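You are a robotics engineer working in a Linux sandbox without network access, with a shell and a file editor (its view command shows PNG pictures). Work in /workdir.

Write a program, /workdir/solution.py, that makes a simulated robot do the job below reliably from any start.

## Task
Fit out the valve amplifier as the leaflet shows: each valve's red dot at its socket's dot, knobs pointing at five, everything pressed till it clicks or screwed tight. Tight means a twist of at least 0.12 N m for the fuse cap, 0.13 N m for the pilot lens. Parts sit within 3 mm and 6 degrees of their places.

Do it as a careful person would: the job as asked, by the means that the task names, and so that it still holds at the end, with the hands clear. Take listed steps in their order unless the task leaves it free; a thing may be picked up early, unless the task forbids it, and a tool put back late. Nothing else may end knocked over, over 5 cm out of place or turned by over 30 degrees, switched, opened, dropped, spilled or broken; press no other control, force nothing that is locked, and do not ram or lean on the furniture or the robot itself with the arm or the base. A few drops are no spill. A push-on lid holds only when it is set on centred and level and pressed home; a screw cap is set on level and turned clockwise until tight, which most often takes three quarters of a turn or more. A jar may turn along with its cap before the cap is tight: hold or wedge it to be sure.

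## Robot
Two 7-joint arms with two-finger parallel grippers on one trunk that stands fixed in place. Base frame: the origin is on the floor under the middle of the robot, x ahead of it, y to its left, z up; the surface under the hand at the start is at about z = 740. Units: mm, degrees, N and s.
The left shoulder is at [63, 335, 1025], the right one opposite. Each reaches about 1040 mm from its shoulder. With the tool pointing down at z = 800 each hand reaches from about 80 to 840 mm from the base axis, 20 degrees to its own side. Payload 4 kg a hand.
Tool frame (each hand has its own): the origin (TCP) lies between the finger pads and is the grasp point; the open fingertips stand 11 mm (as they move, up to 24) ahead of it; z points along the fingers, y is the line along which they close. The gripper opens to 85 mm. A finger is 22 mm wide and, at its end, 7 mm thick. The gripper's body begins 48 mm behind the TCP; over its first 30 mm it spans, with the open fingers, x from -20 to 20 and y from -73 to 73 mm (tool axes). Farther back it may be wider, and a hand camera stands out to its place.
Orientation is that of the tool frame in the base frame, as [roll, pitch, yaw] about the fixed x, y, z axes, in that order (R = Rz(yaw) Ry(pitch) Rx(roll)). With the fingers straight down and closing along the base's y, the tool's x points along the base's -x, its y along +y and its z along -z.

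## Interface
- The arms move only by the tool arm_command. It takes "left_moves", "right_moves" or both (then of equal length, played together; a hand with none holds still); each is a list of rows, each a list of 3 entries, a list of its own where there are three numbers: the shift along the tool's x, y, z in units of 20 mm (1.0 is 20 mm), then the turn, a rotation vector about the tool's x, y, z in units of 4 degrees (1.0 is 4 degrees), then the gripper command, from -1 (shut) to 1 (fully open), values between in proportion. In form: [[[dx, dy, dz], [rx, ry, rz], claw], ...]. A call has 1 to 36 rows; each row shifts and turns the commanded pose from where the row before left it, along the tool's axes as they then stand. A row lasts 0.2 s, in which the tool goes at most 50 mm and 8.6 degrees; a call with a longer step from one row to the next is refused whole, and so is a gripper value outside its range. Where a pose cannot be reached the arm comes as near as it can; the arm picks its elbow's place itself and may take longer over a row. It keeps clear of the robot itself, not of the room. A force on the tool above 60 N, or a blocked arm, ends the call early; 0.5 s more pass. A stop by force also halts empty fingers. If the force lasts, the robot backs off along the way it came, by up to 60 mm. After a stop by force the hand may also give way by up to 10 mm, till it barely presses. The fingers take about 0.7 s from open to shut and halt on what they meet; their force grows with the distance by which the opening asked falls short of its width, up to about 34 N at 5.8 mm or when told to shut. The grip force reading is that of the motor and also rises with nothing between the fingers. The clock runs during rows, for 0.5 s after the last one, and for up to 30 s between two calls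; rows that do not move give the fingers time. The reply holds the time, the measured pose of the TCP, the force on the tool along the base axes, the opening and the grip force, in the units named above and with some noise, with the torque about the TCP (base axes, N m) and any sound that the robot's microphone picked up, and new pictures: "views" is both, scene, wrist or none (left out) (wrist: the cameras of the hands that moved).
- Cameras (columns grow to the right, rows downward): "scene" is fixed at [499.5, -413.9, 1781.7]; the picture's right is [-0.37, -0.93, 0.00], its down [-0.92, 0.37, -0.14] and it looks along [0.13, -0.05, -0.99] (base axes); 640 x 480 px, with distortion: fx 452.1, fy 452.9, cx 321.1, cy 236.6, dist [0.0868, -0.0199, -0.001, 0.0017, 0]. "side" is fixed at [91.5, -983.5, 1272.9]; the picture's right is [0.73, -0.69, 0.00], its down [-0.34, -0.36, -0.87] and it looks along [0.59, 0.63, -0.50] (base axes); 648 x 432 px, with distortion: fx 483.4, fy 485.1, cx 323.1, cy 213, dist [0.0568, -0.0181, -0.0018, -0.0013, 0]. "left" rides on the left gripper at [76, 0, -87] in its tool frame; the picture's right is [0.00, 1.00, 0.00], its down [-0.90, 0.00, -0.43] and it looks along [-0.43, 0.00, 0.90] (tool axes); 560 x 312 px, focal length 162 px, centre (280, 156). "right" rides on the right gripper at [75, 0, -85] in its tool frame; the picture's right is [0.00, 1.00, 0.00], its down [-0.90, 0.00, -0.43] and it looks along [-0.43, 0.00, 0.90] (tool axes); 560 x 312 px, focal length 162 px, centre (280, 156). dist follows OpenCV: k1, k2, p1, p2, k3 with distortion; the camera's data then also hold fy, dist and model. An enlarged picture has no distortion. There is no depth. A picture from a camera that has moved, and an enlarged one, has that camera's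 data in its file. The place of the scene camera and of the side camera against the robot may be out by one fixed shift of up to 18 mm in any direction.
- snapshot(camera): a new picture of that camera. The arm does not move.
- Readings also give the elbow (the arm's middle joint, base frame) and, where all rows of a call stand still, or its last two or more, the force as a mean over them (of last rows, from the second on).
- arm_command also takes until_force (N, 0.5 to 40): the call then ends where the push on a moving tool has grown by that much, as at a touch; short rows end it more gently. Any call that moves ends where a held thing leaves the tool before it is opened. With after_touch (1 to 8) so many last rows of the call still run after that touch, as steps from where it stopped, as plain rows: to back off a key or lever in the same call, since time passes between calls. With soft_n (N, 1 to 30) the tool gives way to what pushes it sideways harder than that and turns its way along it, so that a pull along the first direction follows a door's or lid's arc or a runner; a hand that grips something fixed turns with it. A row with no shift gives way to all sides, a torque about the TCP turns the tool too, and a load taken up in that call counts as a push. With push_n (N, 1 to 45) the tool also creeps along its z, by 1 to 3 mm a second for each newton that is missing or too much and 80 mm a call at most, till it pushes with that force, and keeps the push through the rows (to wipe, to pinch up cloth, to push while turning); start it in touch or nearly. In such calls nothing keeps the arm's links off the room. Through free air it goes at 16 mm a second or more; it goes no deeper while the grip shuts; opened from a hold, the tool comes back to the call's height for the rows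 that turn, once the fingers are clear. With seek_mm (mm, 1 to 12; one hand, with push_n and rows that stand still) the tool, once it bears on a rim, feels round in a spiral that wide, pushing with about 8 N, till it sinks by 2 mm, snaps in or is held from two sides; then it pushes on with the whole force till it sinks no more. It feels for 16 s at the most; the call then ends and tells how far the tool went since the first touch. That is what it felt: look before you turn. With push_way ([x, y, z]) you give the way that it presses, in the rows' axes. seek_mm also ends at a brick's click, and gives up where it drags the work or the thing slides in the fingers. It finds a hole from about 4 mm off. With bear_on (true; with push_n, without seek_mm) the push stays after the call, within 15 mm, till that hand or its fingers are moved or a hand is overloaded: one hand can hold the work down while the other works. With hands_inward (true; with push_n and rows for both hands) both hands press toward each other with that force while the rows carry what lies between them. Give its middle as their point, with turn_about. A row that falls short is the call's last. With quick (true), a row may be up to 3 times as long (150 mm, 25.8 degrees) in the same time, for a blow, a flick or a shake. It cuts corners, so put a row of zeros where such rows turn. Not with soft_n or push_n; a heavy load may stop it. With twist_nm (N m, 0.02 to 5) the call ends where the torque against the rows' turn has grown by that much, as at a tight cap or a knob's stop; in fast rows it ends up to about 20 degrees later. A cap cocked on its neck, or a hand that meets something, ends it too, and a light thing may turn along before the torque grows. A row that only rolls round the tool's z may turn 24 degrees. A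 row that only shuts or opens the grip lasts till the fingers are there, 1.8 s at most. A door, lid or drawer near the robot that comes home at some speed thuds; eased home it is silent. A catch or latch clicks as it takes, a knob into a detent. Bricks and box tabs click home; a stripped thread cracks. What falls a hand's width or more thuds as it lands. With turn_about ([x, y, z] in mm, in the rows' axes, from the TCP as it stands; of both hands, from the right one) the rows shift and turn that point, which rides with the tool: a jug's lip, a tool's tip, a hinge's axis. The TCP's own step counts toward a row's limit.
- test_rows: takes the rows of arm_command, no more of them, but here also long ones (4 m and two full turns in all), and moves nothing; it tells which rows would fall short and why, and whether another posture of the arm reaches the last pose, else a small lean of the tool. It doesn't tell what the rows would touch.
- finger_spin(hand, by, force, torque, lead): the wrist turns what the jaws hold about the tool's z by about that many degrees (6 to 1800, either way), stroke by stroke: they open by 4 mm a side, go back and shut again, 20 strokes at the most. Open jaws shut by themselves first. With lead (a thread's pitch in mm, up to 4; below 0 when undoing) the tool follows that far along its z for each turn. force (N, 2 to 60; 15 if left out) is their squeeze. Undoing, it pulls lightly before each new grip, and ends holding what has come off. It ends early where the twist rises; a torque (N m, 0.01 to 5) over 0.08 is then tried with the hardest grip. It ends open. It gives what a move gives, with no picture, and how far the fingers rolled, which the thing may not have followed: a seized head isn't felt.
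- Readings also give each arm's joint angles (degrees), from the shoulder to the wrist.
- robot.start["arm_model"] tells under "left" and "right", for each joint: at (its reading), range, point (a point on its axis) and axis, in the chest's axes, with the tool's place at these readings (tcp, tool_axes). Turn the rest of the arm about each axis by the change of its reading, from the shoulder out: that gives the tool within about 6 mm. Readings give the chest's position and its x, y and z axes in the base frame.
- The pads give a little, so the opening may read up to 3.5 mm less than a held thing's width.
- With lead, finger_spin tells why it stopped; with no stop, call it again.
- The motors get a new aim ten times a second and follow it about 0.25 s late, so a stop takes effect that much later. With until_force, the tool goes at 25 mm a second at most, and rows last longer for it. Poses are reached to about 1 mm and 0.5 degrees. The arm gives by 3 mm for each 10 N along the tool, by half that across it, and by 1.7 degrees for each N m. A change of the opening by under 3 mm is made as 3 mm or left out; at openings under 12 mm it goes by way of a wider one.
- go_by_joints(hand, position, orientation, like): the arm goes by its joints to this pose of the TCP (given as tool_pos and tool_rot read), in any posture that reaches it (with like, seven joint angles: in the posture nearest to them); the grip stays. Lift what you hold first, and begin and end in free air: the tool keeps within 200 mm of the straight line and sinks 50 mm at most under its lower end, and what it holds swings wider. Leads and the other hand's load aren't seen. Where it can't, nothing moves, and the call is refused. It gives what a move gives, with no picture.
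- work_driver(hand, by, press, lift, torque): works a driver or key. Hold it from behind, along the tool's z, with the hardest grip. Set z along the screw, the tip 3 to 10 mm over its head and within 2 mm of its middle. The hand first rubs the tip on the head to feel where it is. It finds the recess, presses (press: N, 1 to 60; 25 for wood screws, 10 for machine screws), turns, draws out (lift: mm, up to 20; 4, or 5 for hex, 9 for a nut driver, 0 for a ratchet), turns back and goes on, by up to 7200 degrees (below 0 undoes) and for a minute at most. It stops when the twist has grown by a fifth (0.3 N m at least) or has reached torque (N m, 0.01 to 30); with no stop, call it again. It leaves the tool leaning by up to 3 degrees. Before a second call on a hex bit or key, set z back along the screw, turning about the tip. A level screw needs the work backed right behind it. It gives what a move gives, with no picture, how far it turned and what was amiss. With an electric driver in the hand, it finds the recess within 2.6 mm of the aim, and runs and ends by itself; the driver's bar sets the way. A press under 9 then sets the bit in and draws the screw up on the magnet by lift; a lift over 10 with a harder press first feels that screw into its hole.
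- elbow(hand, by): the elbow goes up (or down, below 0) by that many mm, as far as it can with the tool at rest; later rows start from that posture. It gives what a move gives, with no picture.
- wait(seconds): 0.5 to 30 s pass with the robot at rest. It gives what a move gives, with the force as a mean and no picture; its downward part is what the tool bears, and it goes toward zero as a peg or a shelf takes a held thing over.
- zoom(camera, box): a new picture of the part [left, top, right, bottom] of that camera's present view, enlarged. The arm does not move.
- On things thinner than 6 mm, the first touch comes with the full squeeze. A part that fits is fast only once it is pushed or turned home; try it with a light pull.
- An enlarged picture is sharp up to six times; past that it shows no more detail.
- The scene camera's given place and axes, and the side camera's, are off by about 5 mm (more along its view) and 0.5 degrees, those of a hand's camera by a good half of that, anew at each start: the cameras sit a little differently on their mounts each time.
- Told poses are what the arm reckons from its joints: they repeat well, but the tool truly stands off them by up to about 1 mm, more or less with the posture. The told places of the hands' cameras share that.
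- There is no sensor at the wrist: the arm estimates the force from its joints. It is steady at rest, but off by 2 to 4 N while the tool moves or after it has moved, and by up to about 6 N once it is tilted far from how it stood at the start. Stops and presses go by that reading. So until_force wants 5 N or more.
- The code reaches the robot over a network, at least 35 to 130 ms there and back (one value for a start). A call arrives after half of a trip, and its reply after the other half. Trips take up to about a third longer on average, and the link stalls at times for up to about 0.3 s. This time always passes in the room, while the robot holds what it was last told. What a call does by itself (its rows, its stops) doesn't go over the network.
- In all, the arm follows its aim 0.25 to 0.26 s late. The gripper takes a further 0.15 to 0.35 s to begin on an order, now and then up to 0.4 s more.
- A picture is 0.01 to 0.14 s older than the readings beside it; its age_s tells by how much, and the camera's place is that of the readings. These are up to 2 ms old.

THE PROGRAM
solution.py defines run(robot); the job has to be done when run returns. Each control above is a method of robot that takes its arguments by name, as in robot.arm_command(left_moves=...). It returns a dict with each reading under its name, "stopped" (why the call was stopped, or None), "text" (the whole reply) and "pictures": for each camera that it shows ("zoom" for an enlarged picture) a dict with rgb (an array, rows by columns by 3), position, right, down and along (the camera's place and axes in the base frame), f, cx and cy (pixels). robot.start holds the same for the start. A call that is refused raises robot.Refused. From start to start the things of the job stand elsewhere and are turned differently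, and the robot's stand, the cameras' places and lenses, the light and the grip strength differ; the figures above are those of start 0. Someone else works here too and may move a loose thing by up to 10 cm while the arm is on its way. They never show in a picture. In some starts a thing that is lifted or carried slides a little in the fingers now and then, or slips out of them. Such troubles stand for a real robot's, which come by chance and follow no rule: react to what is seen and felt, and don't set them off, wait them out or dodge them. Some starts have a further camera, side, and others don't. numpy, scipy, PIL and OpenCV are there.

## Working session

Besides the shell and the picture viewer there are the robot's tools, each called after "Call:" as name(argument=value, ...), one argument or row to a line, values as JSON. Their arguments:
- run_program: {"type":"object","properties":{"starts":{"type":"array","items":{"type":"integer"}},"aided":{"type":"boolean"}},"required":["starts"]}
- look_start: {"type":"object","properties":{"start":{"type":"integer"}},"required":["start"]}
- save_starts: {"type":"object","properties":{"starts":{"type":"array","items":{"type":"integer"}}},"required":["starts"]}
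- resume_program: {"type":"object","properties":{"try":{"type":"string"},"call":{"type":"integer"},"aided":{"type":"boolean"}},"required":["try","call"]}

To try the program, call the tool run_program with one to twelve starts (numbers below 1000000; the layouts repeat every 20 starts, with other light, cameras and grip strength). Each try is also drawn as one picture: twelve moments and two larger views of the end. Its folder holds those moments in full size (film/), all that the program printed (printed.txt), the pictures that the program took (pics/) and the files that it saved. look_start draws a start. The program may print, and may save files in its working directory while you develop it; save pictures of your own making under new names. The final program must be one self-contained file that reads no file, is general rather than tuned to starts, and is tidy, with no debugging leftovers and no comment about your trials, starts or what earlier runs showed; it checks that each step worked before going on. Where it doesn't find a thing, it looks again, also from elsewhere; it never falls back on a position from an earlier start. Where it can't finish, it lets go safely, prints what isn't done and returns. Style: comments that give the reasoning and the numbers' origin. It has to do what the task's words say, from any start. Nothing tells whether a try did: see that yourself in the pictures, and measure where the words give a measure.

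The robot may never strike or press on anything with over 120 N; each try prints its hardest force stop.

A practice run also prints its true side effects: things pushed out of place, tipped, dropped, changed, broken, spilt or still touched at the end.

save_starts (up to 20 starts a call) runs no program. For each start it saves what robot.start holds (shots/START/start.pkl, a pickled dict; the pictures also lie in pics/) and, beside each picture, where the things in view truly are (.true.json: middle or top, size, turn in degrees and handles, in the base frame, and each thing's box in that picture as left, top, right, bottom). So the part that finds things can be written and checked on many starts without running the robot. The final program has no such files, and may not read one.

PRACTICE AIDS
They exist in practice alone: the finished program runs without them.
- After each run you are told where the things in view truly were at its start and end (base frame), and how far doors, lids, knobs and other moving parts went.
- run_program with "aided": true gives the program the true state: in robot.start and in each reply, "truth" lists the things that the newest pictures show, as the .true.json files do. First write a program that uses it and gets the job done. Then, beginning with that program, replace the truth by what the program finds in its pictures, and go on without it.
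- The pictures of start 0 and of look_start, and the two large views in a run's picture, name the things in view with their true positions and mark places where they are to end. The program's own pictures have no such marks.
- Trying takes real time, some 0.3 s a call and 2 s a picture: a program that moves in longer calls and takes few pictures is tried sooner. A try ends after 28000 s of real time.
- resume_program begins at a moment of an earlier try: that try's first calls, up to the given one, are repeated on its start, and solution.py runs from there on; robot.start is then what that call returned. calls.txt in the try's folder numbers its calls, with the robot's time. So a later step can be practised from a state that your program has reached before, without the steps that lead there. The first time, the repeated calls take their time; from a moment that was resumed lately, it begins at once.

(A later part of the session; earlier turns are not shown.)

```bash
cd /workdir && cat src/60_looking.py src/70_moving.py
```

```text
# ---------------------------------------------------------------- getting about and looking


def red_dots(picture):
    """The middles of the small round red patches, in pixels."""
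    r, g = np.float32(picture.rgb.transpose(2, 0, 1)[:2])
    count, labels, boxes, _ = cv2.connectedComponentsWithStats(np.uint8((r - g > 0.3 * (r + g + 10)) & (r > 90)))
    found = []
    for i in range(1, count):
        x, y, w, h, area = boxes[i]
        if area >= max(12, 0.6 * w * h) and min(x, y) > 3 and x + w < r.shape[1] - 3 and y + h < r.shape[0] - 3:
            near = np.s_[y - 3:y + h + 3, x - 3:x + w + 3]
            redness, inside = (r - g)[near], labels[near] == i
            weight = ramp(redness, np.median(redness[~inside]), np.percentile(redness[inside], 70))
            found.append(vec(*ndimage.center_of_mass(weight * ndimage.binary_dilation(inside, iterations=2))[::-1]) + (x - 3, y - 3))
    return np.array(found).reshape(-1, 2)


def chassis_in(pictures, level_z):
    """The chassis, from the pattern of the six red dots at its sockets; None if no picture has it."""
    best, least = None, 6 * 4.0
    for picture in pictures:
        dots = picture.on_level(red_dots(picture), level_z + PLATE)
        for first, third in itertools.permutations(dots, 2):
            guess = upright(CHASSIS, 0 * UP, azimuth_of(first - third) - 90)
            guess.foot = (first + third) / 2 - guess.at(SOCKET_DOTS[1])
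            misfit = np.linalg.norm(guess.at(SOCKET_DOTS)[:, None] - dots, axis=-1).min(1).sum()
            if misfit < least and abs(guess.yaw) < 90:  # the pattern is the same from behind
                best, least = guess, misfit
    return best


def calibrate(chassis, pictures, camera):
    """Finds the chassis' place and the camera's error together, from the dots seen from all round."""
    seen = []
    for picture in pictures:
        pixels = red_dots(picture)
        off = np.linalg.norm(picture.on_level(pixels, chassis.foot[2])[:, None] - chassis.at(SOCKET_DOTS), axis=-1)
        if (off.min(1) < 16).any():
            seen.append((picture, pixels[off.min(1) < 16], off.argmin(1)[off.min(1) < 16]))

    def misses(x):
        dots = upright(CHASSIS, x[6:9], x[9]).at(SOCKET_DOTS)
        for picture in pictures:
            picture.correct(x[:6])
        return np.concatenate([(p.on_level(pixels, x[8]) - dots[which])[:, :2].ravel() for p, pixels, which in seen])

    result = least_squares(misses, np.r_[camera.error, chassis.foot, chassis.yaw], loss="soft_l1", f_scale=0.3)
    if len(seen) < 4 or np.median(np.abs(misses(result.x))) > 1:
        raise Trouble("the sockets' dots don't agree between the pictures")
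    camera.error, chassis = result.x[:6], upright(CHASSIS, result.x[6:9], result.x[9])
    # The plate is the colour reference: a warm grey, with 5 % more red and 14 % less blue than green.
    plate = chassis.at(np.insert(grid(np.arange(-90, 20, 6), np.arange(-170, 170, 6)), 2, 0, 1))
    colours = [p.rgb[tuple(np.int32(p.pixels(plate[p.shows(plate)])).T[::-1])] for p, _, _ in seen]
    camera.neutral = (np.median(np.concatenate(colours), 0) + 3) * np.exp([-0.05, 0, 0.145])
    return chassis


class Scout:
    """Moves the hand about above the bench and keeps the knowledge of the bench up to date."""

    def __init__(self, robot):
        self.robot, self.arm = robot, Arm(robot)
        self.bench, self.reliefs = None, {}
        self.held = self.hold = self.taken = None  # the part in the tool's frame, the hold, the part as it was found

    def relief(self, *but):
        if not self.bench:
            return Relief(740)  # the level that the robot is told
        key = (*self.bench.things(*but), self.bench.clutter.tobytes())
        if key not in self.reliefs:
            self.reliefs = {**dict(list(self.reliefs.items())[-3:]), key: Relief(self.bench.level, key[:-1], self.bench.clutter)}
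        return self.reliefs[key]

    def route(self, start, end, points, relief):
        """Poses that lead from above one pose to above the other, 22 mm clear of everything. To keep
        within its joints the hand may turn either way round, tilt early or late, and draw in toward
        the robot at either end before it turns."""
        begin, finish = np.r_[start[0], angles_of(start[1])], np.r_[end[0], angles_of(end[1])]
        short = wrap(finish[3] - begin[3])
        pulls = sorted(grid((0, 120, 240), (0, 120, 240), (0, 35, -35)), key=lambda p: np.abs(p).sum())
        for (first, last, veer), swing, power in itertools.product(pulls, (short, short - np.sign(short) * 360), (1, 3, 1 / 3)):
            finish[3] = begin[3] + swing
            inner = [pose + np.r_[pull * level(azimuth_of(self.arm.shoulder - pose[:3]) + veer), 0, 0, 0] for pose, pull in ((begin, first), (finish, last))]
            stops, rows = [begin, *inner, finish], [begin]
            for a, b in zip(stops, stops[1:]):
                t = np.linspace(0, 1, int(np.ceil(max(np.linalg.norm((b - a)[:3]) / 30, np.abs(b - a)[3:].sum() / 7))) + 1)[1:, None]
                rows += list(a + (b - a) * t ** vec(1, 1, 1, 1, power, power))
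            positions, axes = np.array(rows)[:, :3], attitude(*np.array(rows).T[3:])
            low = positions[:, 2] + (points @ axes[:, 2].T).min(0) - relief.level - 25  # above a stray lying part
            z = positions[:, 2] + np.maximum(0, 22 - np.minimum(relief.gaps(points, positions, axes, 10), low))
            z = ndimage.maximum_filter1d(z, 3)
            positions[:, 2] = np.minimum(np.maximum.accumulate(z), np.maximum.accumulate(z[::-1])[::-1])
            last_joint = self.arm.wrist_joints(positions, axes)[3]
            if self.arm.reaches(positions, axes, 0)[1:].all() and (np.abs(np.diff(last_joint)) < 90).all():
                return list(zip(positions, axes))
        return None

    def outline(self):
        """Points on the hand and on what it holds, in the tool's frame."""
        if self.held:
            return np.r_[hand_points(self.arm.width), self.held.at(self.held.shape.hull[::3])]
        return hand_points(self.arm.width, self.arm.opening)

    def rise(self):
        """Lifts the hand till its load is clear, or till its empty fingers are free to open and shut."""
        (position, axes), points = self.arm.aim, self.outline() if self.held else hand_points(0, 28, 56, 85)
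        gap = self.relief().gaps(points, position[None], axes[None], 3)[0]
        if gap < 4:
            self.arm.go(position + UP * (6 - gap), step=20)

    def travel(self, position, axes):
        """Straight up, across, and straight down to the pose."""
        arm, relief, points = self.arm, self.relief(), self.outline()
        poses = self.route(arm.aim, (position, axes), points, relief)
        if not poses:
            middle = arm.nimble, attitude(-20, 10)
            legs = self.route(arm.aim, middle, points, relief), self.route(middle, (position, axes), points, relief)
            if not all(legs):
                raise Trouble("the arm has no way there")
            poses = legs[0] + legs[1]
        for way in (poses, poses[-1:]):
            if not arm.follow(way, 45):
                raise Trouble(arm.stopped)
            if np.linalg.norm(arm.position - poses[-1][0]) < 4 and Rotation.from_matrix(arm.axes @ axes.T).magnitude() < 0.04:
                break
        else:
            arm.by_joints(*poses[-1])
        if np.linalg.norm(arm.aim[0] - position) > 1:
            arm.go(position, axes, 25)

    def look(self, point, across, *offsets, heading=0, pitch=15):
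        """A picture of the point, with the camera at about the first of these offsets from it that
        can be had. Higher up, and nearer to the robot or farther from it, will do where the arm must."""
        arm = self.arm
        inward = -level(azimuth_of(point - arm.shoulder))
        choices = grid(range(len(offsets)), (1, 1.2, 1.5), (0, 40, -40, 90, -90, 160), range(-180, 180, 30), (-10, 5, 15, 25, 35, 45))
        eyes = point + np.array(offsets)[choices[:, 0].astype(int)] * choices[:, 1:2] + inward * choices[:, 2:3]
        known = {tuple(a): attitude(*a) for a in np.unique(choices[:, 3:], axis=0)}
        axes = np.array([known[tuple(a)] for a in choices[:, 3:]])
        positions = eyes - axes @ arm.eye
        seen = np.einsum("ni,nij->nj", unit(point - eyes), axes) @ arm.eye_axes
        # The fingers begin 12 degrees below the picture's middle.
        good = arm.reaches(positions, axes) & (seen[:, 1] < 0.03) & (seen[:, 2] > 0.85)
        cost = np.abs(choices[:, :3]) @ [1, 3, 0.03] + np.abs(wrap(choices[:, 3] - heading)) / (150 - 120 * bool(heading)) + np.abs(choices[:, 4] - pitch) / (40 - 30 * (pitch != 15))
        for i in sorted(np.flatnonzero(good), key=lambda i: cost[i]):
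            if self.relief().gaps(self.outline(), positions[i:i + 1], axes[i:i + 1], 10)[0] > 22:
                self.travel(positions[i], axes[i])
                return arm.picture(point, across)
        raise Trouble("the camera can't get there")

    def sweep(self, shift=0.0):
        """Twelve pictures from 350 mm up that cover the right arm's part of the bench."""
        self.arm.opening = 85
        z = self.bench.level if self.bench else 740
        return [self.look(vec(x + shift, y + shift, z), 300, 360 * UP)
                for x, ys in ((430, 1), (600, -1), (770, 1)) for y in (-830, -600, -370, -140)[::ys]]

    def find_chassis(self):
        for shift in (0, -50, 40):
            pictures = self.sweep(shift)
            chassis = chassis_in(pictures, 740)
            if chassis:
                break
        else:
            raise Trouble("the chassis is not to be seen")
        self.bench, middle = Bench(chassis), chassis.at(SOCKET_DOTS.mean(0))
        # Turning the hand shows the camera's sideways error, tilting it the error in depth.
        close = [self.look(middle, 150, vec(*offset), heading=heading, pitch=pitch) for heading, pitch, offset in (
            (60, 15, (0, 20, 240)), (-90, 15, (0, -20, 240)), (0, 15, (0, 0, 175)), (0, 45, (-100, 0, 200)),
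            (30, 45, (-80, -50, 200)), (0, -10, (55, 0, 200)), (180, 15, (-30, 0, 220)))]
        self.bench = Bench(calibrate(chassis, pictures + close, self.arm.camera))
        return pictures

    def close_look(self, thing, azimuths=()):
        """A close picture from straight above, or at a slant from the first azimuth with a clear view."""
        points = thing.at(UP * np.linspace(0.2, 1, 5)[:, None] * thing.shape.length)
        offsets = [level(a) * 140 + UP * (150 + thing.shape.length * thing.standing / 2) for a in azimuths]
        offsets.sort(key=lambda o: sum(t.hides(points, thing.middle + o).sum() for t in self.bench.things(thing)))
        above = UP * (190 + thing.shape.length * thing.standing / 2)
        return self.look(thing.middle, max(2.4 * thing.shape.size, 80), *offsets or [above])

    def examine(self, part):
        """What close pictures make of a part: None if it isn't there."""
        self.arm.opening = 85
        views, others, way = [self.close_look(part)], self.bench.things(part), azimuth_of(part.axes[:, 2])
        if part.shape.dot and part.standing:
            way = (with_dot(self.bench.recognise(part, views), views, others) or part).yaw
            views.append(self.close_look(part, way + vec(0, 20, -20, 180, 40, -40, 150, -150)))
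        elif part.shape.dot:
            views.append(self.close_look(part, way + vec(90, -90, 45, -45, 135, -135)))
        found = self.bench.recognise(part, views)
        score = found.score
        if score < LEAST_SCORE:
            return None
        if part.shape is CAN and not part.standing:
            lid = max((self.close_look(found, [way + end]) for end in (0, 180)), key=lambda view: lid_likeness(found, view))
            found = found.moved(0, turn(UP, 180 * (found.local(lid.eye)[2] < CAN.length / 2)))
        if found.shape.dot and found.standing:
            rough, fine = with_dot(found, views, others), with_dot(centred(found, views[1]), views[1:], others)
            if not rough:
                return None
            head_on = fine and abs(unit((views[1].eye - found.middle)[:2]) @ rough.axes[:2, 0]) > 0.75
            found = upright(found.shape, found.foot, (fine if head_on else rough).yaw)
        found.score, found.views = score, views
        return found

    def take_stock(self, pictures, widely=False):
        """Finds what is missing in the pictures and checks each find from close by. A wrong find
        may have stood in the way of a right one, so the search is then made anew."""
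        bench = self.bench
        for _ in range(8):
            bench.loose = [t for t in bench.loose if t.views or t.shape not in KIT]
            bench.search(pictures, widely)
            for part in [t for t in bench.parts(*KIT) if not t.views]:
                found = self.examine(part)
                bench.replace(part, found)
                if not found:
                    bench.mistaken.append(part)
                elif found.shape is not part.shape:
                    rivals = [t for t in bench.parts(found.shape) if t.views]
                    if len(rivals) + sum(t.shape is found.shape for t in bench.fitted) > KIT[found.shape]:
                        bench.mistaken.append(part)
                        bench.replace(min(rivals, key=lambda t: t.score))
                if not found or found.shape is not part.shape:
                    break
            else:
                break
        bench.loose, bench.mistaken = [t for t in bench.loose if t.views or t.shape not in KIT], []
        bench.map_clutter(pictures)

    def look_again(self, *lost):
        """Brings the knowledge of the bench up to date after something has moved."""
        bench = self.bench
        for shift, widely in ((None, False), (0, False), (-60, True))[not lost:]:
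            pictures = [self.look(thing.middle, 300, 300 * UP) for thing in lost] + (self.sweep(shift) if shift is not None else [])
            for thing in [*lost, *bench.gone(pictures)]:
                bench.replace(thing)
            self.take_stock(pictures, widely)
            if not any(bench.missing(shape) > 0 for shape in [*HOLDERS, *KIT]):
                return
# ---------------------------------------------------------------- moving parts about


SLIDE = 28  # a carried part may slide down between the pads by about this much before it is lost

# A move of the shut fingertips that shifts a part, and the part as it should then lie.
Stroke = collections.namedtuple("Stroke", "cost after start axes travel rolled")


def in_hand(shape, hold):
    """The part in the tool's frame."""
    return Thing(shape, -hold.position @ hold.axes, hold.axes.T)


def distance(one, other):
    """How far two readings of a part are apart at its ends, or at a knob's pointer."""
    ends = np.array([[0, 0, 0], UP * one.shape.length, [one.shape.radius * (not one.shape.turned), 0, 0]])
    return np.linalg.norm(one.at(ends) - other.at(ends), axis=1).max()


def grips(width, hold):
    """Whether the opening is that of the hold. The pads give, and a valve's glass is thinner than its base."""
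    return 0.8 * hold.width - 1.5 < width < hold.width + 2.5


def tool_for(held, feet, axes):
    """The tool poses that bring the held part to these feet and axes."""
    tool_axes = axes @ held.axes.T
    return feet - tool_axes @ held.foot, tool_axes


class Mover(Scout):
    def approach(self, part, position, axes, opening):
        """Brings the hand to just above the part. Someone may have moved the part meanwhile, so it
        is looked for from there; that view is a poor one, so a doubt is settled from farther up."""
        checked = part not in self.bench.loose
        while True:
            self.rise()
            self.arm.grip(opening)
            self.travel(position, axes)
            if checked:
                return
            view = self.arm.picture(part.middle, 3 * part.shape.size + 30)
            now = fit(part, [view], self.bench.things(part, self.bench.ledge), step=1, finest=0.5)
            if now.score > LEAST_SCORE and distance(now, part) < 3:
                return
            now, checked = self.examine(part), True
            if not now or distance(now, part) > 2:
                raise Trouble(f"the {part.shape.name} is no longer where it was", part)

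    def grasp(self, part, hold):
        arm, axes = self.arm, part.axes @ hold.axes
        position, way = part.at(hold.position), way_in(axes)
        tips = position[2] + (fingers(round(hold.opening)).hull @ axes[2]).min()
        above = way * (part.at(part.shape.hull)[:, 2].max() + 8 - tips) / way[2]
        arm.shunned.append((position, axes))  # till it has worked
        self.approach(part, position + above, axes, hold.opening)
        if not arm.follow([(position, axes)], 5, until_force=8):
            arm.go(position + above, axes)
            raise Trouble(f"the fingers met something on their way to the {part.shape.name}", part)
        # The pads will centre the part along the closing line; across it, the hand's own error stays.
        held = in_hand(part.shape, hold).moved((position - arm.position) @ axes * [1, 0, 1])
        arm.grip(0)
        if not grips(arm.width, hold):
            arm.grip(hold.opening)
            raise Trouble(f"the fingers did not shut to the width of the {part.shape.name}", part)
        arm.shunned.pop()
        self.held, self.hold, self.taken = held, hold, part
        self.bench.replace(part)

    def carried(self):
        """The held part in the base frame."""
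        return Thing(self.held.shape, self.arm.position + self.arm.axes @ self.held.foot, self.arm.axes @ self.held.axes)

    def let_go(self, opening):
        self.arm.grip(opening)
        self.arm.aim, self.held = (self.arm.position, self.arm.axes), None
        self.rise()

    def put_down(self):
        """Sets the held part down on a free spot near the robot: stood up and facing as it has to in
        the end if the hold allows that, else lying across the arm's line."""
        arm, bench, shape, relief = self.arm, self.bench, self.held.shape, self.relief()
        yaws = np.arange(0, 360, 15.0)
        if self.taken.standing or can_stand(self.hold):
            attitudes = np.array([turn(UP, a) for a in yaws])
            costs = np.abs(wrap(yaws - 180 * bool(shape.dot))) / 40 * bool(self.taken.standing and (shape.dot or not shape.turned))
        else:
            attitudes = np.array([turn(UP, a) @ self.taken.axes for a in yaws])
            costs = np.abs(np.abs(wrap(azimuth_of(self.taken.axes[:, 2]) + yaws + 30)) - 105) / 30
        spots = np.insert(grid(np.arange(-290, 20, 25), np.arange(-480, 230, 25)) + (-130, 0), 2, -PLATE, 1)
        spots = bench.chassis.at(spots)
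        reach = shape.radius + 28 if attitudes[0, 2, 2] > 0.7 else shape.size + 25
        disc = np.concatenate([level(np.arange(0, 360, 15)) * r for r in np.arange(0, reach, 10)])
        spots = spots[relief.under(spots[:, None] + disc, 10).max(1) < bench.level + 1]
        # The arm is at its most nimble about 450 mm from the shoulder.
        spots = spots[np.argsort(np.linalg.norm(spots[:, :2] - arm.shoulder[:2] - (390, -230), axis=1))]
        feet = -attitudes[:, :, 2] * shape.length / 2
        feet[:, 2] = -(shape.hull @ attitudes[:, 2].T).min(0)
        best = np.inf, None, None, None
        for spot in spots[::3][:25]:
            positions, axes = tool_for(self.held, spot + feet, attitudes)
            found, openings = rate_poses(positions, axes, self.hold.width, arm, relief)
            found[~arm.reaches(positions + 150 * UP, axes, 0.5)] = np.inf  # the way there leads over the other parts
            i = np.argmin(found + costs)
            best = min(best, (found[i] + costs[i], Thing(shape, spot + feet[i], attitudes[i]), openings[i], spot), key=lambda b: b[0])
            if best[0] < 4.5:
                break
        _, part, opening, _ = best
        if not np.isfinite(best[0]):
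            raise Trouble(f"there is no room to put the {shape.name} down")
        position, axes = tool_for(self.held, part.foot, part.axes)
        self.travel(position + SLIDE * UP, axes)
        if not arm.feel(position - SLIDE * UP, 5) or not grips(arm.width, self.hold):
            raise Trouble(f"the {shape.name} did not come down on the bench", part)
        bench.loose.append(part)
        self.let_go(opening)
        found = self.examine(part)
        if not found:
            raise Trouble(f"the {shape.name} did not stay where it was put", part)
        bench.replace(part, found)

    def restage(self, part, hold):
        """Moves a part to where it is easier to take."""
        self.grasp(part, hold)
        self.put_down()

    def easiest_hold(self, part, relief):
        return min((holds.best(*holds.rate(part, self.arm, relief)) for holds in holds_for(part)), key=lambda b: b[0])

    def strokes(self, part):
        """Ways to shift a part with the shut fingertips. A lying part is pushed by an end, along itself
        or along a wall that it will line up with, or is rolled under them, by half of their travel."""
        bench, along = self.bench, azimuth_of(part.axes[:, 2])
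        if part.standing:
            moves = [(way, length, False) for way in range(0, 360, 45) for length in (20, 40)]
        else:
            ways = [along, along + 180] + [wall.yaw + a for wall in [bench.chassis, *bench.parts(*HOLDERS)] for a in range(0, 360, 90)
                                           if covers(wall, part.middle[None], 40)[0] and 3 < abs(wrap(2 * (wall.yaw + a - along))) / 2 < 30]
            moves = [(along + side, 16, True) for side in (90, -90)] + list(itertools.product(ways, (30, 55, 85, 120), [False]))
        whole, without = self.relief(), self.relief(part)
        firm = self.relief(*[t for t in bench.parts(*KIT) if t is part or not t.standing])
        for way, length, rolled in moves:
            skew = 0 if rolled or part.standing else wrap(2 * (way - along)) / 2
            lined_up = part.moved(0, turn(UP, skew))
            core = lined_up.at(part.shape.hull[::5] * [0.5, 0.5, 0.9] + [0, 0, 0.05 * part.shape.length])
            path = core + level(way) * np.arange(10, length + 5, 5)[:, None, None]
            if not (firm.under(path, 1) > path[..., 2] + 1).any():
                crowded = (without.under(path, 1) > path[..., 2] + 1).any()
                if crowded and level(way) @ bench.chassis.axes[:, 0] > -0.5:
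                    continue  # other parts may only be pushed along toward the open front of the bench
                cost, start, axes, travel = self.best_stroke(part, way, length, rolled, without if rolled else whole, firm)
                if np.isfinite(cost):
                    after = lined_up.moved(travel / 2 if rolled else level(way) * length)
                    yield Stroke(cost + length / 60 + 4 * crowded, after, start, axes, travel, rolled)

    def best_stroke(self, part, way, length, rolled, first, later):
        """The cost, start, axes and travel of the hand, between the reliefs at the start and later on."""
        skews, asides = ([0], [0]) if rolled or part.standing else ((0, 25, -25), (0, 4, -4, 8, -8))
        heading, skew, pitch, roll, aside = grid(range(0, 360, 90), skews, (0, 12, -12, 24, -24), (0, 12, -12, 24, -24), asides).T
        axes, hull, forward = attitude(way + heading + skew, pitch, roll), part.at(part.shape.hull), level(way)
        corners = np.concatenate([finger.corners for finger in fingers(0).solids[::6]]) @ axes.transpose(0, 2, 1)
        costs = (np.abs(pitch) + np.abs(roll) + np.abs(skew)) / 15 + np.abs(aside) / 4
        if rolled:
            costs[np.abs(axes[:, :, 2] @ forward) > 0.05] = np.inf  # their underside, or an edge of it, has to run level
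            travel = 1.4 * np.abs(axes[:, :, :2].transpose(0, 2, 1) @ forward) @ [22, 15]
            starts = part.middle - axes[:, :, 2] * fingertip(0) - forward * travel[:, None] / 4
            starts[:, 2] = part.middle[2] + HANDLING[part.shape].width / 2 - corners[..., 2].min(1)
        else:
            travel = np.full(len(axes), length + 4.0)
            starts = min(part.foot, part.top, key=lambda end: end @ forward) - axes[:, :, 2] * fingertip(0) + np.outer(aside, level(way + 90))
            starts -= forward * (((corners + starts[:, None]) @ forward).max(1) - (hull @ forward).min() + 4)[:, None]
            starts[:, 2] = hull[:, 2].min() + 4 - corners[..., 2].min(1)
        shares = np.linspace(0, 1, length // 15 + 3)
        for share in shares:
            left = np.flatnonzero(np.isfinite(costs))
            positions = starts[left] + forward * share * travel[left, None]
            room = (later if share else first).room(hand_points(0), positions, axes[left])
            room *= self.arm.reaches(positions, axes[left]) & self.arm.reaches(positions + 50 * UP, axes[left], 0.5)
            costs[left] += np.where(room > 0, 4 / np.maximum(room, 1) / len(shares), np.inf)
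        i = costs.argmin()
        return costs[i], starts[i], axes[i], forward * travel[i]

    def nudge(self, part, stroke):
        arm, (_, after, start, axes, travel, rolled) = self.arm, stroke
        self.approach(part, start + UP * (10 + 2 * part.shape.radius * (not rolled)), axes, 0)
        touched = arm.feel(start - 5 * UP * rolled)
        if touched and rolled:
            arm.follow([(arm.position + travel, axes)], 4, push_n=5, push_way=(axes.T @ -UP).tolist())
        elif not touched and not rolled:
            arm.follow([(start + travel, axes)], 5, until_force=12)
            arm.go(arm.position - 3 * unit(travel))
        arm.go(arm.position + 30 * UP)
        self.bench.replace(part, after)
        self.rise()
        self.look_again(after)
```

```bash
cd /workdir && cat mk.sh lg.sh sl.sh exp/dev.py exp/job.py dev/kit.py dev/ed.py dev/last.py; ls runs | tail -20; ls dev exp
```

```text
#!/bin/bash
# solution.py = src/*.py ; with arguments, exp/ARG.py are appended (dev hooks / experiments)
cd /workdir
python3 - "$@" <<'PY'
import glob,sys
parts=[open(f).read().strip('\n') for f in sorted(glob.glob('src/*.py'))]
text='\n\n\n'.join(parts)+'\n'
open('dev/prog.py','w').write(text)
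for a in sys.argv[1:]: text+='\n\n'+open(f'exp/{a}.py').read()
open('solution.py','w').write(text)
import runpy; assert 'run' in runpy.run_path('solution.py') or print('no run') or 1
PY
#!/bin/bash
# lg.sh RUNPREFIX [from] [n] ; G=extra grep -v pattern ; P=only lines matching
for r in runs/$1*; do echo "== $r"; sed -n '/STOCK/,$p' $r/log.txt | grep -v '8} .*\[\]$\|> inspect\|DONE\|> exam\|> approach\|> grasp\|> put_down\|< install'"${G:+\\|$G}" | grep "${P:-.}" | sed "s/stopped in row [0-9]* (right hand): the force on the tool changed by as much as was asked[^']*/TOUCH/; s/stopped in row 10 (right hand): it sank[^']*/SANK/; s/the right tool went since the first touch:/went/; s/ valve//g; s/Hold(.*//; s/ s0.00//g; s/arm_co //; s/array//g; s/'//g; s/  */ /g; s/\[ /[/g; s/ \]/]/g; s/^ *[0-9]* //" | cut -c1-${W:-200} | tail -n +${2:-1} | head -${3:-80}; done
sl () 
{ 
    awk -v a=$2 -v b=$3 '$2>=a && $2<=b' runs/$1/log.txt | grep -v '> exam\|> grasp\|> inspect\|> put_down' | sed "s/stopped in row [0-9]* (right hand): the force on the tool changed by as much as was asked[^']*/TOUCH/; s/stopped in row 10 (right hand): it sank[^']*/SANK/; s/the right tool went since the first touch:/went/; s/ valve//g; s/ s0.00//g; s/arm_co //; s/array//g; s/'//g; s/  */ /g; s/\[ /[/g; s/ \]/]/g; s/^ *[0-9]* //" | cut -c1-${W:-190}
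}
sl "$@"
import pickle,time,os,sys,traceback,io
np.set_printoptions(precision=1,suppress=True,linewidth=220)
T0=time.time()
def say(*a): print('%4d %3d'%(time.time()-T0,DEV.calls),*a,file=open('log.txt','a'))
SHAPES={v.name:v for v in list(globals().values()) if isinstance(v,Shape)}
class Pk(pickle.Pickler):
    def persistent_id(s,o):
        if isinstance(o,Shape) and SHAPES.get(o.name) is o: return o.name
        if o is Hold: return '#Hold'
        if isinstance(o,Rb): return '#robot'
        if isinstance(o,Relief): return '#none'
    def reducer_override(s,o):
        if type(o).__module__==Thing.__module__ and not isinstance(o,(type,tuple)) and hasattr(o,'__dict__') and not callable(o):
            d=dict(o.__dict__)
            if isinstance(o,Picture): d['layers']=None; d.pop('tone',None)
            if 'reliefs' in d: d['reliefs']={}
            return (eval,('__import__("builtins").DEVNEW("%s")'%type(o).__name__,),d)
        return NotImplemented
class Un(pickle.Unpickler):
    def persistent_load(s,k): return DEV if k=='#robot' else Hold if k=='#Hold' else None if k=='#none' else SHAPES[k]
import builtins; builtins.DEVNEW=lambda n:object.__new__(globals()[n])
def save(o,name):
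    with open(name,'wb') as f: Pk(f).dump(o)
def restore(name): return Un(open(name,'rb')).load()
class Rb:
    calls=0; truth=[]; known=[]; pics=0; verbose=False
    def __init__(s,robot): s.robot=robot; s.start=robot.start
    def __getattr__(s,n):
        f=getattr(s.robot,n)
        if not callable(f) or isinstance(f,type): return f
        def g(**k):
            r=f(**k); s.calls+=1
            if r.get('truth'):
                s.truth=r['truth']
                for x in s.truth:
                    m=[o for o in s.known if o['name']==x['name'] and np.linalg.norm(vec(*o['centre'])-x['centre'])<18]
                    if m:
                        o=m[0]
                        if np.linalg.norm(vec(*o['centre'])-x['centre'])>1.5 or abs(o['tilt']-x['tilt'])>=3 or (x['tilt']<45 and x['name'][-4:] in('alve','knob','rail') and abs(wrap(o['yaw']-x['yaw']))>=3):
                            say('MOVED',x['name'],o['centre'],o['yaw'],o['tilt'],'->',x['centre'],x['yaw'],x['tilt']); o.update(x)
                    else: s.known.append(dict(x))
            if 'right_tool_pos' in r:
                extra=[l for l in r['text'].split('\n') if not l.startswith(('left_','right_','clock','chest','right joints allow','left joints allow','truth'))]
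                opts={a:b for a,b in k.items() if a not in('right_moves','left_moves','views','push_way','like')}
                if s.verbose or opts or r['stopped'] or 'heard' in r['text']:
                    say('     ',n[:6],opts,np.array(r['right_tool_pos']),'F',np.array(r['right_force']),'w',r['right_width'],[e[:110] for e in extra if e])
            return r
        return g
DEV=Rb.__new__(Rb)
def desc(t):
    if t is None: return None
    s='%s %s %s s%.2f'%(t.shape.name,t.middle,'yaw%.1f'%t.yaw if t.standing else 'L%.0f'%azimuth_of(t.axes[:,2]),t.score)
    T=[x for x in DEV.truth if np.linalg.norm(vec(*x['centre'])-t.middle)<25 and x['name'][-4:]==t.shape.name[-4:]]
    return s+''.join(' [T %s %s y%s t%s]'%('',(vec(*x['centre'])-t.middle),x['yaw'],x['tilt']) for x in T)
def show(x):
    if isinstance(x,Thing): return desc(x)
    if isinstance(x,Picture): return 'pic'
    if isinstance(x,Shape): return x.name
    if isinstance(x,(list,tuple)): return '('+', '.join(str(show(y)) for y in x[:8])+')'
    if isinstance(x,np.ndarray) and x.shape==(3,3): return 'A%s'%angles_of(x)
    if isinstance(x,np.ndarray) and x.size>12: return 'arr'
    if isinstance(x,float): return '%.2f'%x
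    return x
def trace(cls,*names):
    for n in names:
        def mk(f,n):
            def g(self,*a,**k):
                say('>',n,*map(show,a))
                try: r=f(self,*a,**k)
                except Trouble as e: say('!',n,e); raise
                if r is not None: say('<',n,show(r))
                return r
            return g
        if hasattr(cls,n): setattr(cls,n,mk(getattr(cls,n),n))
def park(robot):
    s=robot.start; R=Rotation.from_euler('xyz',s['left_tool_rot'],degrees=True).as_matrix()
    robot.arm_command(left_moves=[[list(map(float,R.T@(vec(380,480,1080)-s['left_tool_pos'])/16/20)),[0,0,0],1]]*16,views='none')
trace(Scout,'examine','look_again'); trace(Mover,'grasp','put_down','nudge','restage'); trace(Fitter,'install','inspect','recover','make_room','fit_part')
_fp=Fitter.fit_part
def fit_part(s,h): _fp(s,h); save(s,'ck_%d.pkl'%DEV.calls)
Fitter.fit_part=fit_part
_ts=Scout.take_stock
def take_stock(s,*a):
    _ts(s,*a); say('STOCK missing',{k.name:s.bench.missing(k) for k in {**HOLDERS,**KIT} if s.bench.missing(k)}); save(s,'ck_%d.pkl'%DEV.calls)
Scout.take_stock=take_stock
def spy(s):
    if not DEV.truth or not s.held: return
    DEV.snapshot(camera='right'); c=s.carried(); T=[x for x in DEV.truth if x['name'][-4:]==c.shape.name[-4:] and np.linalg.norm(vec(*x['centre'])-c.middle)<40]
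    say('INHAND',c.shape.name,'A',angles_of(s.arm.axes),'w',s.arm.width,[(vec(*x['centre'])-c.middle,x['yaw'],x['tilt']) for x in T],'yaw %.0f'%c.yaw)
    DEV.known[:]=[o for o in DEV.known if np.linalg.norm(vec(*o['centre'])-c.middle)>40 or o['name'][-4:]!=c.shape.name[-4:]]
_tv=Scout.travel
def travel(s,*a): _tv(s,*a); spy(s)
Scout.travel=travel
_run=run
def run(robot):
    DEV.__init__(robot); r=open('/workdir/dev/resume.txt').read().split(); DEV.verbose='v' in r
    try:
        if robot.start['clock']>0:
            J=restore('/workdir/runs/%s/ck_%s.pkl'%tuple(r[:2])); J=J[0] if isinstance(J,tuple) else J; DEV.calls=int(r[1]); J.__class__=Fitter; J.arm.clicked=False
            for s in STEPS[len(J.bench.fitted):]: J.fit_part(J.home_of(*s))
        else: _run(DEV)
    except Exception: say('CRASH',traceback.format_exc()[-900:]); print('CRASH')
from data import load,mont
import pickle,time,sys
from prog import *
np.set_printoptions(precision=2,suppress=True,linewidth=200)
cal=pickle.load(open('/workdir/dev/cal.pkl','rb'))
BYNAME={'rectifier valve':RECTIFIER,'power valve':POWER,'preamp valve':PREAMP,'shield can':CAN,'pilot bulb':BULB,'fuse':FUSE,'pilot lens':LENS,'fuse cap':CAP,'pointer knob':KNOB}
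def setup(i):
    L,T=load(i); cam=Camera(); cam.error=cal[i][:6]; ch=Thing(CHASSIS,cal[i][6:9],turn(UP,cal[i][9]))
    P=[Picture(p,cam) for p in L]
    for p,d in zip(P,L): p.tag=d['tag']; p.thing=d.get('thing')
    pts=ch.at(np.c_[grid(np.arange(-90,20,6),np.arange(-170,170,6)),np.zeros(19*57)]); c=[]
    for p in P[:12]:
        uv=p.pixels(pts[p.holds(pts)]).round().astype(int); c.append(p.rgb[uv[:,1],uv[:,0]])
    cam.neutral=(np.median(np.concatenate(c),0)+3)*np.exp([-.05,0,.145])
    return P,T,ch
def overlay(p,things,k=2,others=()):
    im=cv2.resize(p.rgb[:,:,::-1],None,fx=k,fy=k,interpolation=cv2.INTER_CUBIC)
    for t in things:
        s=Sight(t,p,[o for o in others if o is not t])
        for u in (p.pixels(t.at(s.edges[:,:3]))+.5)*k-.5: cv2.circle(im,tuple((u*16).astype(int)),12,(0,255,0),-1,cv2.LINE_AA,4)
    return im
def cropped(p,t,n=220,others=(),marg=1.25):
    c=p.pixels(t.middle); k=p.f/((t.middle-p.eye)@p.axes[:,2])*max(t.shape.size,14)*marg*2/n
    M=np.array([[k,0,c[0]-k*n/2],[0,k,c[1]-k*n/2]])
    im=cv2.warpAffine(p.rgb,M,(n,n),flags=cv2.WARP_INVERSE_MAP|cv2.INTER_CUBIC)[:,:,::-1].copy()
    s=Sight(t,p,others)
    for u in (p.pixels(t.at(s.edges[:,:3]))-M[:,2])/k: cv2.circle(im,tuple(map(int,u*16)),8,(0,255,0),-1,cv2.LINE_AA,4)
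    cv2.putText(im,'%s %.2f'%(t.shape.name[:8],t.score),(2,12),0,.45,(0,255,255),1)
    return im
def wire(im,p,t,k=1,col=(0,255,0),solids=None):
    for s in (solids or t.shape.solids):
        c=t.at(s.corners); n=len(c)//2
        for i in range(n):
            for a,b in ((i,(i+1)%n),(n+i,n+(i+1)%n))+(((i,n+i),) if n<9 else ()):
                if min((c[a]-p.eye)@p.axes[:,2],(c[b]-p.eye)@p.axes[:,2])<5: continue
                u=((p.pixels(c[[a,b]])+.5)*k-.5)*16
                if np.abs(u).max()<1e6: cv2.line(im,tuple(map(int,u[0])),tuple(map(int,u[1])),col,1,cv2.LINE_AA,4)
    return im
def big(p,k): return cv2.resize(p.rgb[:,:,::-1],None,fx=k,fy=k,interpolation=cv2.INTER_CUBIC)
DROOP={RECTIFIER:3.5,POWER:2,PREAMP:1}
def lying0(sh,xy,az,z=740):
    R=turn(UP,az)@turn([0,1,0],90+DROOP.get(sh,0)); return Thing(sh,vec(*xy,z+sh.radius-(0.5 if sh in(POWER,RECTIFIER) else 0))-R[:,2]*sh.length/2,R)
def from_truth(t,p,bench):
    sh=BYNAME[t['name']]; c=vec(*t['centre'])+[-.5,-.7,0]
    if t['tilt']>45: H=[lying0(sh,c[:2],a,bench) for a in ((t['yaw']+90,t['yaw']-90) if 'valve' in sh.name else range(0,360,15))]
    else: H=[Thing(sh,vec(*c[:2],t['foot_top_z'][0]-740+bench+(1 if 'valve' in sh.name else 0)),turn(UP,t['yaw']+(90 if sh is KNOB else -90)))]
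    H=sorted(H,key=lambda h:-Sight(h,p,()).scores(h.foot[None],h.axes[None],1.5)[0])[:2]
    return max([fit(h,[p],step=1) for h in H],key=lambda f:f.score)
def sweep_of(run):
    L=pickle.load(open(f'/workdir/runs/{run}/log.pkl','rb')); err,neu,foot,yaw=L.pop(); cam=Camera(); cam.error=err; cam.neutral=neu
    return [Picture(d,cam,Thing(fingers(round(d['w'])),d['tp'],d['tR'])) for d in L], upright(CHASSIS,foot,yaw)
def compare(B,T):
    out=[]; used=set()
    for t in T:
        n=t['name'].replace('glass fuse','fuse')
        if n not in BYNAME: continue
        c=vec(*t['centre']); m=[x for x in B.parts(BYNAME[n]) if np.linalg.norm(x.middle-c)<(10 if 'lens' in n else 5)]
        if not m: out.append('MISS %s %s t%d'%(n,t['centre'],t['tilt']))
        else:
            used.add(id(m[0]))
            if m[0].score<0.75: out.append('low %s %.2f'%(n,m[0].score))
    for x in B.parts(*KIT):
        if id(x) not in used and any(BYNAME.get(t['name'].replace('glass fuse','fuse')) is x.shape for t in T): out.append('EXTRA %s %s %s %.2f'%(x.shape.name,x.middle.round(),x.standing,x.score))
    out+=['none:'+s.name for s in {**HOLDERS,**KIT} if B.missing(s)]
    return out
import glob,json,os
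def raw_pics(run):
    out=[]
    for f in sorted(glob.glob(f'/workdir/runs/{run}/pics/*_zoom.json')):
        d=json.load(open(f)); d['rgb']=cv2.imread(f[:-4]+'png')[:,:,::-1].copy(); out.append(d)
    return out
SWEEPS={int(r.split('start')[-1])%20:os.path.basename(r) for r in glob.glob('/workdir/runs/02[012]_start*')}
def sweep_of(run,n=17):
    run=SWEEPS.get(run,run); cam=Camera(); P=[Picture(d,cam) for d in raw_pics(run)[:n]]
    for p in P:
        R=p.told_axes@np.array([[0,-.902,-.431],[1,0,0],[0,-.431,.902]]).T; p.hand=Thing(fingers(85),p.told_eye-R@vec(75,0,-85),R)
    return P,calibrate(chassis_in(P[:12],740),P,cam)
ALL={s.name:s for s in [*HOLDERS,*KIT,RAIL]}
def bench(i):
    L,cl,foot,yaw=pickle.load(open(f'/workdir/dev/bench{i}.pkl','rb')); B=Bench(upright(CHASSIS,foot,yaw)); B.clutter=cl
    B.loose=[Thing(ALL[n],f,a) for n,f,a,s in L]; return B
class FakeRobot:
    def __init__(s,i=0): s.start=pickle.load(open(f'/workdir/shots/{i}/start.pkl','rb'))
import prog as _p
def ck(path):
    g=vars(_p); src=open('/workdir/exp/dev.py').read()
    if 'restore' not in g: exec(src,g)
    return g['restore'](glob.glob('/workdir/runs/'+path)[0])
def sub(path,old,new,n=1):
    path='/workdir/'+path; s=open(path).read(); assert s.count(old)>=1,(path,old); open(path,'w').write(s.replace(old,new,n))
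def between(path,a,b,new):
    path='/workdir/'+path; s=open(path).read(); i=s.index(a); j=s.index(b,i) if b else len(s); open(path,'w').write(s[:i]+new+s[j:])
from kit import *
import sys
run,calls=sys.argv[1],sys.argv[2:]
d=glob.glob(f'/workdir/runs/{run}*')[0]; fs=sorted(glob.glob(d+'/pics/*.png'))
ims=[]
for c in calls:
    f=[x for x in fs if int(os.path.basename(x).split('_')[0])==int(c)]
    for x in f:
        im=cv2.imread(x); cv2.putText(im,os.path.basename(x),(2,12),0,.45,(0,255,255),1); ims.append(im)
while len(ims)%2: ims.append(0*ims[0])
cv2.imwrite('/workdir/v/a.png',np.vstack([np.hstack(ims[i:i+2]) for i in range(0,len(ims),2)]))
025_start162
026_start180
027_start180
028_start180
029_start180
030_start180
031_start180
032_start180
033_start180
034_start180
035_start180
036_start180
037_start163
037_start165
038_start163
038_start165
039_start164
039_start167
039_start168
039_start169
dev:
all.sh
bench0.pkl
bench1.pkl
bench10.pkl
bench11.pkl
bench12.pkl
bench13.pkl
bench14.pkl
bench15.pkl
bench16.pkl
bench17.pkl
bench18.pkl
bench19.pkl
bench2.pkl
bench3.pkl
bench4.pkl
bench5.pkl
bench6.pkl
bench7.pkl
bench8.pkl
bench9.pkl
cal.pkl
cal0.py
cal1.py
col.py
crops.py
data.py
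dots.pkl
ed.py
grey.py
kit.py
last.py
ov.py
prof.py
prof2.py
prog.py
resume.txt
t1.py
t10.py
t11.py
t12.py
t13.py
t14.py
t15.py
t16.py
t17.py
t18.py
t19.py
t2.py
t20.py
t21.py
t22.py
t23.py
t24.py
t25.py
t26.py
t27.py
t28.py
t29.py
t3.py
t30.py
t4.py
t5.py
t6.py
t7.py
t8.py
t9.py

exp:
ba.py
ba2.py
circ.py
dev.py
e1.py
e10.py
e11.py
e12.py
e13.py
e14.py
e15.py
e16.py
e2.py
e20.py
e21.py
e22.py
e23.py
e3.py
e4.py
e5.py
e6.py
e7.py
e8.py
e9.py
he0.npy
job.py
lib.py
m1.py
```

View /workdir/start0/pics/000_scene.png

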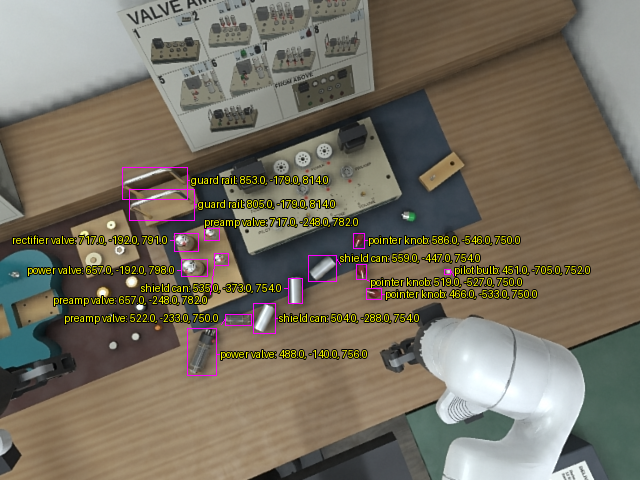

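```bash
cd /workdir && ls runs/039_start164 | grep -v ck_ ; ls runs/039_start164 | grep ck_ | tr '\n' ' '; ls runs/039_start168 | grep ck_ | tr '\n' ' '; ls runs/039_start164/pics | head -5; ls runs/039_start164/pics | wc -l; P='inspect' W=150 ./lg.sh 039 | grep valve -v | head -120
```

```text
calls.txt
film
film.png
log.txt
pics
printed.txt
solution.py
ck_114.pkl ck_160.pkl ck_192.pkl ck_251.pkl ck_296.pkl ck_313.pkl ck_384.pkl ck_400.pkl ck_461.pkl ck_503.pkl ck_546.pkl ck_579.pkl ck_595.pkl ck_611.pkl ck_658.pkl ck_673.pkl ck_689.pkl ck_702.pkl ck_713.pkl ck_726.pkl ck_742.pkl ck_755.pkl ck_768.pkl ck_781.pkl ck_794.pkl ck_812.pkl ck_825.pkl ck_836.pkl ck_849.pkl ck_862.pkl ck_875.pkl ck_888.pkl ck_901.pkl ck_113.pkl ck_128.pkl ck_165.pkl ck_256.pkl ck_309.pkl ck_344.pkl ck_414.pkl ck_433.pkl ck_494.pkl ck_509.pkl ck_524.pkl ck_584.pkl ck_627.pkl ck_671.pkl ck_690.pkl ck_724.pkl ck_745.pkl ck_761.pkl ck_804.pkl ck_840.pkl ck_858.pkl ck_879.pkl ck_895.pkl ck_918.pkl ck_942.pkl 000_left.json
000_left.png
000_right.json
000_right.png
000_scene.json
446
== runs/039_start164
160 < inspect rectifier [794.8 -443.4 838.2] yaw-178.7 [T [0.2 0.4 -0.2] y-89.0 t0]
179 < inspect power [795.2 -544.8 845.2] yaw-176.0 [T [-0.2 -0.2 -0.2] y-90.0 t0]
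192 < inspect power [794.5 -545.9 845.2] yaw-179.9 [T [0.5 -0.1 -0.2] y-94.0 t1]
238 < inspect power [795.4 -494.8 845.2] yaw176.3 [T [-0.4 0.8 -0.2] y-93.0 t1]
251 < inspect power [794.7 -494.8 845.2] yaw-179.6 [T [0.3 0.8 -0.2] y-90.0 t1]
296 < inspect preamp [733.7 -470.6 822.9] yaw179.7 [T [0.3 0.6 0.1] y-90.0 t0]
358 < inspect preamp [732.1 -522.7 822.9] yaw176.9 [T [1.9 0.7 0.1] y-90.0 t0]
371 < inspect preamp [733.4 -522.8 822.9] yaw-176.3 [T [1.6 0.8 0.1] y-87.0 t2]
384 < inspect preamp [732.9 -522.9 822.9] yaw178.6 [T [2.1 0.9 0.1] y-91.0 t2]
461 < inspect preamp [734.5 -574.4 822.9] yaw179.9 [T [-0.5 0.4 0.1] y-90.0 t0]
503 < inspect shield can [733.7 -470.6 826.] yaw-0.0 [T [0.3 0.6 0.] y48.0 t0]
546 < inspect shield can [733.6 -522.5 826.] yaw-0.0 [T [0.4 0.5 0.] y32.0 t0]
579 < inspect shield can [732.9 -574.5 826.] yaw-0.0 [T [1.1 0.5 0.] y-61.0 t0]
595 < inspect pilot bulb [677.6 -389.9 806.] yaw-0.0 [T [0.4 0.9 0.] y46.0 t0]
611 < inspect fuse [727.7 -390.6 798.] yaw-0.0 [T [0.3 0.6 0.] y-80.0 t0]
658 < inspect pilot lens [677.8 -390.8 811.] yaw-0.0
673 < inspect fuse cap [727.6 -390.6 806.9] yaw-0.0
689 < inspect knob [674.7 -460.7 808.1] yaw-0.0 [T [2.3 0.7 -0.1] y-90.0 t0]
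742 < inspect knob [674.5 -525.6 808.1] yaw-0.7 [T [2.5 0.6 -0.1] y-90.0 t0]
== runs/039_start167
130 < inspect rectifier [794.5 -442.7 838.1] yaw-179.5 [T [0.5 -0.3 -0.1] y-90.0 t0]
177 < inspect power [796. -544.7 845.1] yaw179.4 [T [-1. -0.3 -0.1] y-90.0 t0]
213 < inspect power [795.2 -494.1 845.1] yaw-179.6 [T [-0.2 0.1 -0.1] y-89.0 t0]
232 < inspect preamp [731.9 -469.9 822.8] yaw178.5 [T [3.1 -0.1 0.2] y-90.0 t1]
245 < inspect preamp [734.4 -470.2 822.9] yaw-177.1 [T [1.6 0.2 0.1] y-89.0 t3]
258 < inspect preamp [732.8 -470.4 822.9] yaw177.7 [T [2.2 0.4 0.1] y-92.0 t2]
294 < inspect preamp [733.6 -522.1 822.9] yaw-179.9 [T [0.4 0.1 0.1] y-90.0 t0]
355 < inspect preamp [732.9 -574.1 822.9] yaw-179.5 [T [1.1 0.1 0.1] y-89.0 t0]
399 < inspect shield can [733.6 -469.9 825.9] yaw0.0 [T [0.4 -0.1 0.1] y43.0 t0]
443 < inspect shield can [733.6 -521.9 825.9] yaw0.0 [T [0.4 -0.1 0.1] y28.0 t0]
509 < inspect shield can [733. -573.8 825.9] yaw0.0 [T [1. -0.2 0.1] y-54.0 t0]
525 < inspect pilot bulb [678.1 -390.1 805.9] yaw0.0 [T [0.9 0.1 0.1] y177.0 t0]
541 < inspect fuse [728. -390.2 797.9] yaw0.0 [T [1. 0.2 0.1] y-69.0 t0]
570 < inspect pilot lens [677.5 -389.8 810.9] yaw0.0
585 < inspect fuse cap [727.5 -390. 806.9] yaw0.0
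606 < inspect knob [674.7 -460. 808.] yaw0.0 [T [2.3 -0. -0.] y-90.0 t0]
622 < inspect knob [674.4 -525.1 808.] yaw0.0 [T [2.6 0.1 -0.] y-90.0 t0]
638 < inspect knob [674.5 -589.8 808.] yaw0.0 [T [2.5 -0.2 -0.] y-90.0 t0]
667 < inspect guard rail [739.9 -657.1 843.9] yaw0.3 [T [1.1 0.1 0.1] y-90.0 t0]
695 < inspect guard rail [739.7 -320.5 843.9] yaw-0.3 [T [0.3 0.5 0.1] y-90.0 t2]
== runs/039_start168
165 < inspect rectifier [794.6 -442.5 837.7] yaw179.9 [T [0.4 -0.5 0.3] y-90.0 t0]
209 < inspect power [795. -544.3 844.7] yaw176.4 [T [-0. -0.7 0.3] y-91.0 t1]
222 < inspect power [794.1 -545.5 844.7] yaw175.0 [T [0.9 1.5 0.3] y-88.0 t1]
235 < inspect power [793.4 -544. 844.7] yaw-166.1 [T [1.6 -1. 0.3] y-83.0 t0]
248 < inspect power [794.6 -544.8 844.7] yaw172.8 [T [1.4 -0.2 0.3] y-96.0 t1]
388 < inspect power [795.1 -494.1 844.7] yaw176.2 [T [-0.1 0.1 0.3] y-90.0 t0]
401 < inspect power [794. -492.8 844.7] yaw-176.2 [T [1. -0.2 0.3] y-86.0 t1]
414 < inspect power [794.8 -493.1 844.7] yaw-179.7 [T [0.2 -0.9 0.3] y-90.0 t1]
433 < inspect preamp [733.1 -469.9 822.5] yaw-179.6 [T [0.9 -0.1 0.5] y-90.0 t0]
494 < inspect preamp [733.3 -521.6 822.5] yaw-179.2 [T [0.7 -0.4 0.5] y-90.0 t1]
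584 < inspect preamp [733.1 -573.5 822.5] yaw179.8 [T [0.9 -0.5 0.5] y-90.0 t0]
627 < inspect shield can [733.2 -469.4 825.5] yaw-0.0 [T [0.8 -0.6 0.5] y42.0 t0]
671 < inspect shield can [733.2 -521.3 825.5] yaw-0.0 [T [0.8 -0.7 0.5] y76.0 t0]
724 < inspect shield can [733.1 -573.4 825.5] yaw-0.0 [T [0.9 -0.6 0.5] y-45.0 t0]
745 < inspect pilot bulb [677.5 -388.9 805.5] yaw-0.0 [T [0.5 -0.1 0.5] y56.0 t0]
761 < inspect fuse [728.1 -389.9 797.5] yaw-0.0 [T [-0.1 -0.1 0.5] y-64.0 t0]
804 < inspect pilot lens [677.7 -389.3 810.5] yaw-0.0
840 < inspect fuse cap [728.2 -389.6 806.5] yaw-0.0
858 < inspect knob [674.7 -459.6 807.6] yaw-0.0 [T [2.3 -0.4 0.4] y-90.0 t0]
879 < inspect knob [674.9 -524.2 807.6] yaw-0.4 [T [2.1 -0.8 0.4] y-90.0 t0]
895 < inspect knob [674.9 -589.4 807.6] yaw-0.4 [T [2.1 -0.6 0.4] y-90.0 t0]
918 < inspect guard rail [739.8 -656.3 843.5] yaw0.0 [T [1.2 -0.7 0.5] y-90.0 t0]
942 < inspect guard rail [739.8 -322.6 843.5] yaw0.1 [T [1.2 -1.4 0.5] y-90.0 t0]
== runs/039_start169
168 < inspect rectifier [794.7 -442.9 838.2] yaw-179.7 [T [0.3 -0.1 -0.2] y-90.0 t0]
187 < inspect power [795.1 -544.9 845.2] yaw-177.3 [T [-0.1 -0.1 -0.2] y-90.0 t0]
224 < inspect power [794.4 -494.2 845.2] yaw-179.6 [T [0.6 0.2 -0.2] y-90.0 t0]
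268 < inspect preamp [731.7 -470.5 822.9] yaw-179.7 [T [2.3 0.5 0.1] y-90.0 t0]
281 < inspect preamp [734.4 -470.7 822.9] yaw-177.5 [T [0.6 -0.3 0.1] y-90.0 t3]
368 < inspect preamp [732.6 -522.2 822.9] yaw-179.7 [T [1.4 0.2 0.1] y-90.0 t0]
404 < inspect preamp [733.6 -574.3 822.9] yaw-179.7 [T [0.4 0.3 0.1] y-90.0 t0]
444 < inspect shield can [733.7 -470.1 826.] yaw-0.1 [T [0.3 0.1 0.] y-76.0 t0]
487 < inspect shield can [733.6 -522.2 826.] yaw-0.1 [T [0.4 0.2 0.] y46.0 t0]
519 < inspect shield can [733.6 -574.2 826.] yaw-0.1 [T [0.4 0.2 0.] y-42.0 t0]
540 < inspect pilot bulb [678. -390.3 806.] yaw-0.1 [T [-0. 0.3 0.] y124.0 t0]
556 < inspect fuse [727.8 -389.7 798.] yaw-0.1 [T [0.2 0.7 0.] y-71.0 t0]
588 < inspect pilot lens [677.5 -390.1 811.] yaw-0.1
603 < inspect fuse cap [727.7 -390.1 806.9] yaw-0.1
619 < inspect knob [674.6 -459.9 808.1] yaw-0.4 [T [2.4 -0.1 -0.1] y-90.0 t0]
635 < inspect knob [674.6 -525.2 808.1] yaw-0.4 [T [2.4 0.2 -0.1] y-90.0 t0]
651 < inspect knob [674.7 -589.9 808.1] yaw0.3 [T [2.3 -0.1 -0.1] y-90.0 t0]
680 < inspect guard rail [739.5 -657.3 844.] yaw-0.3 [T [0.5 0.3 0.] y-90.0 t0]
```

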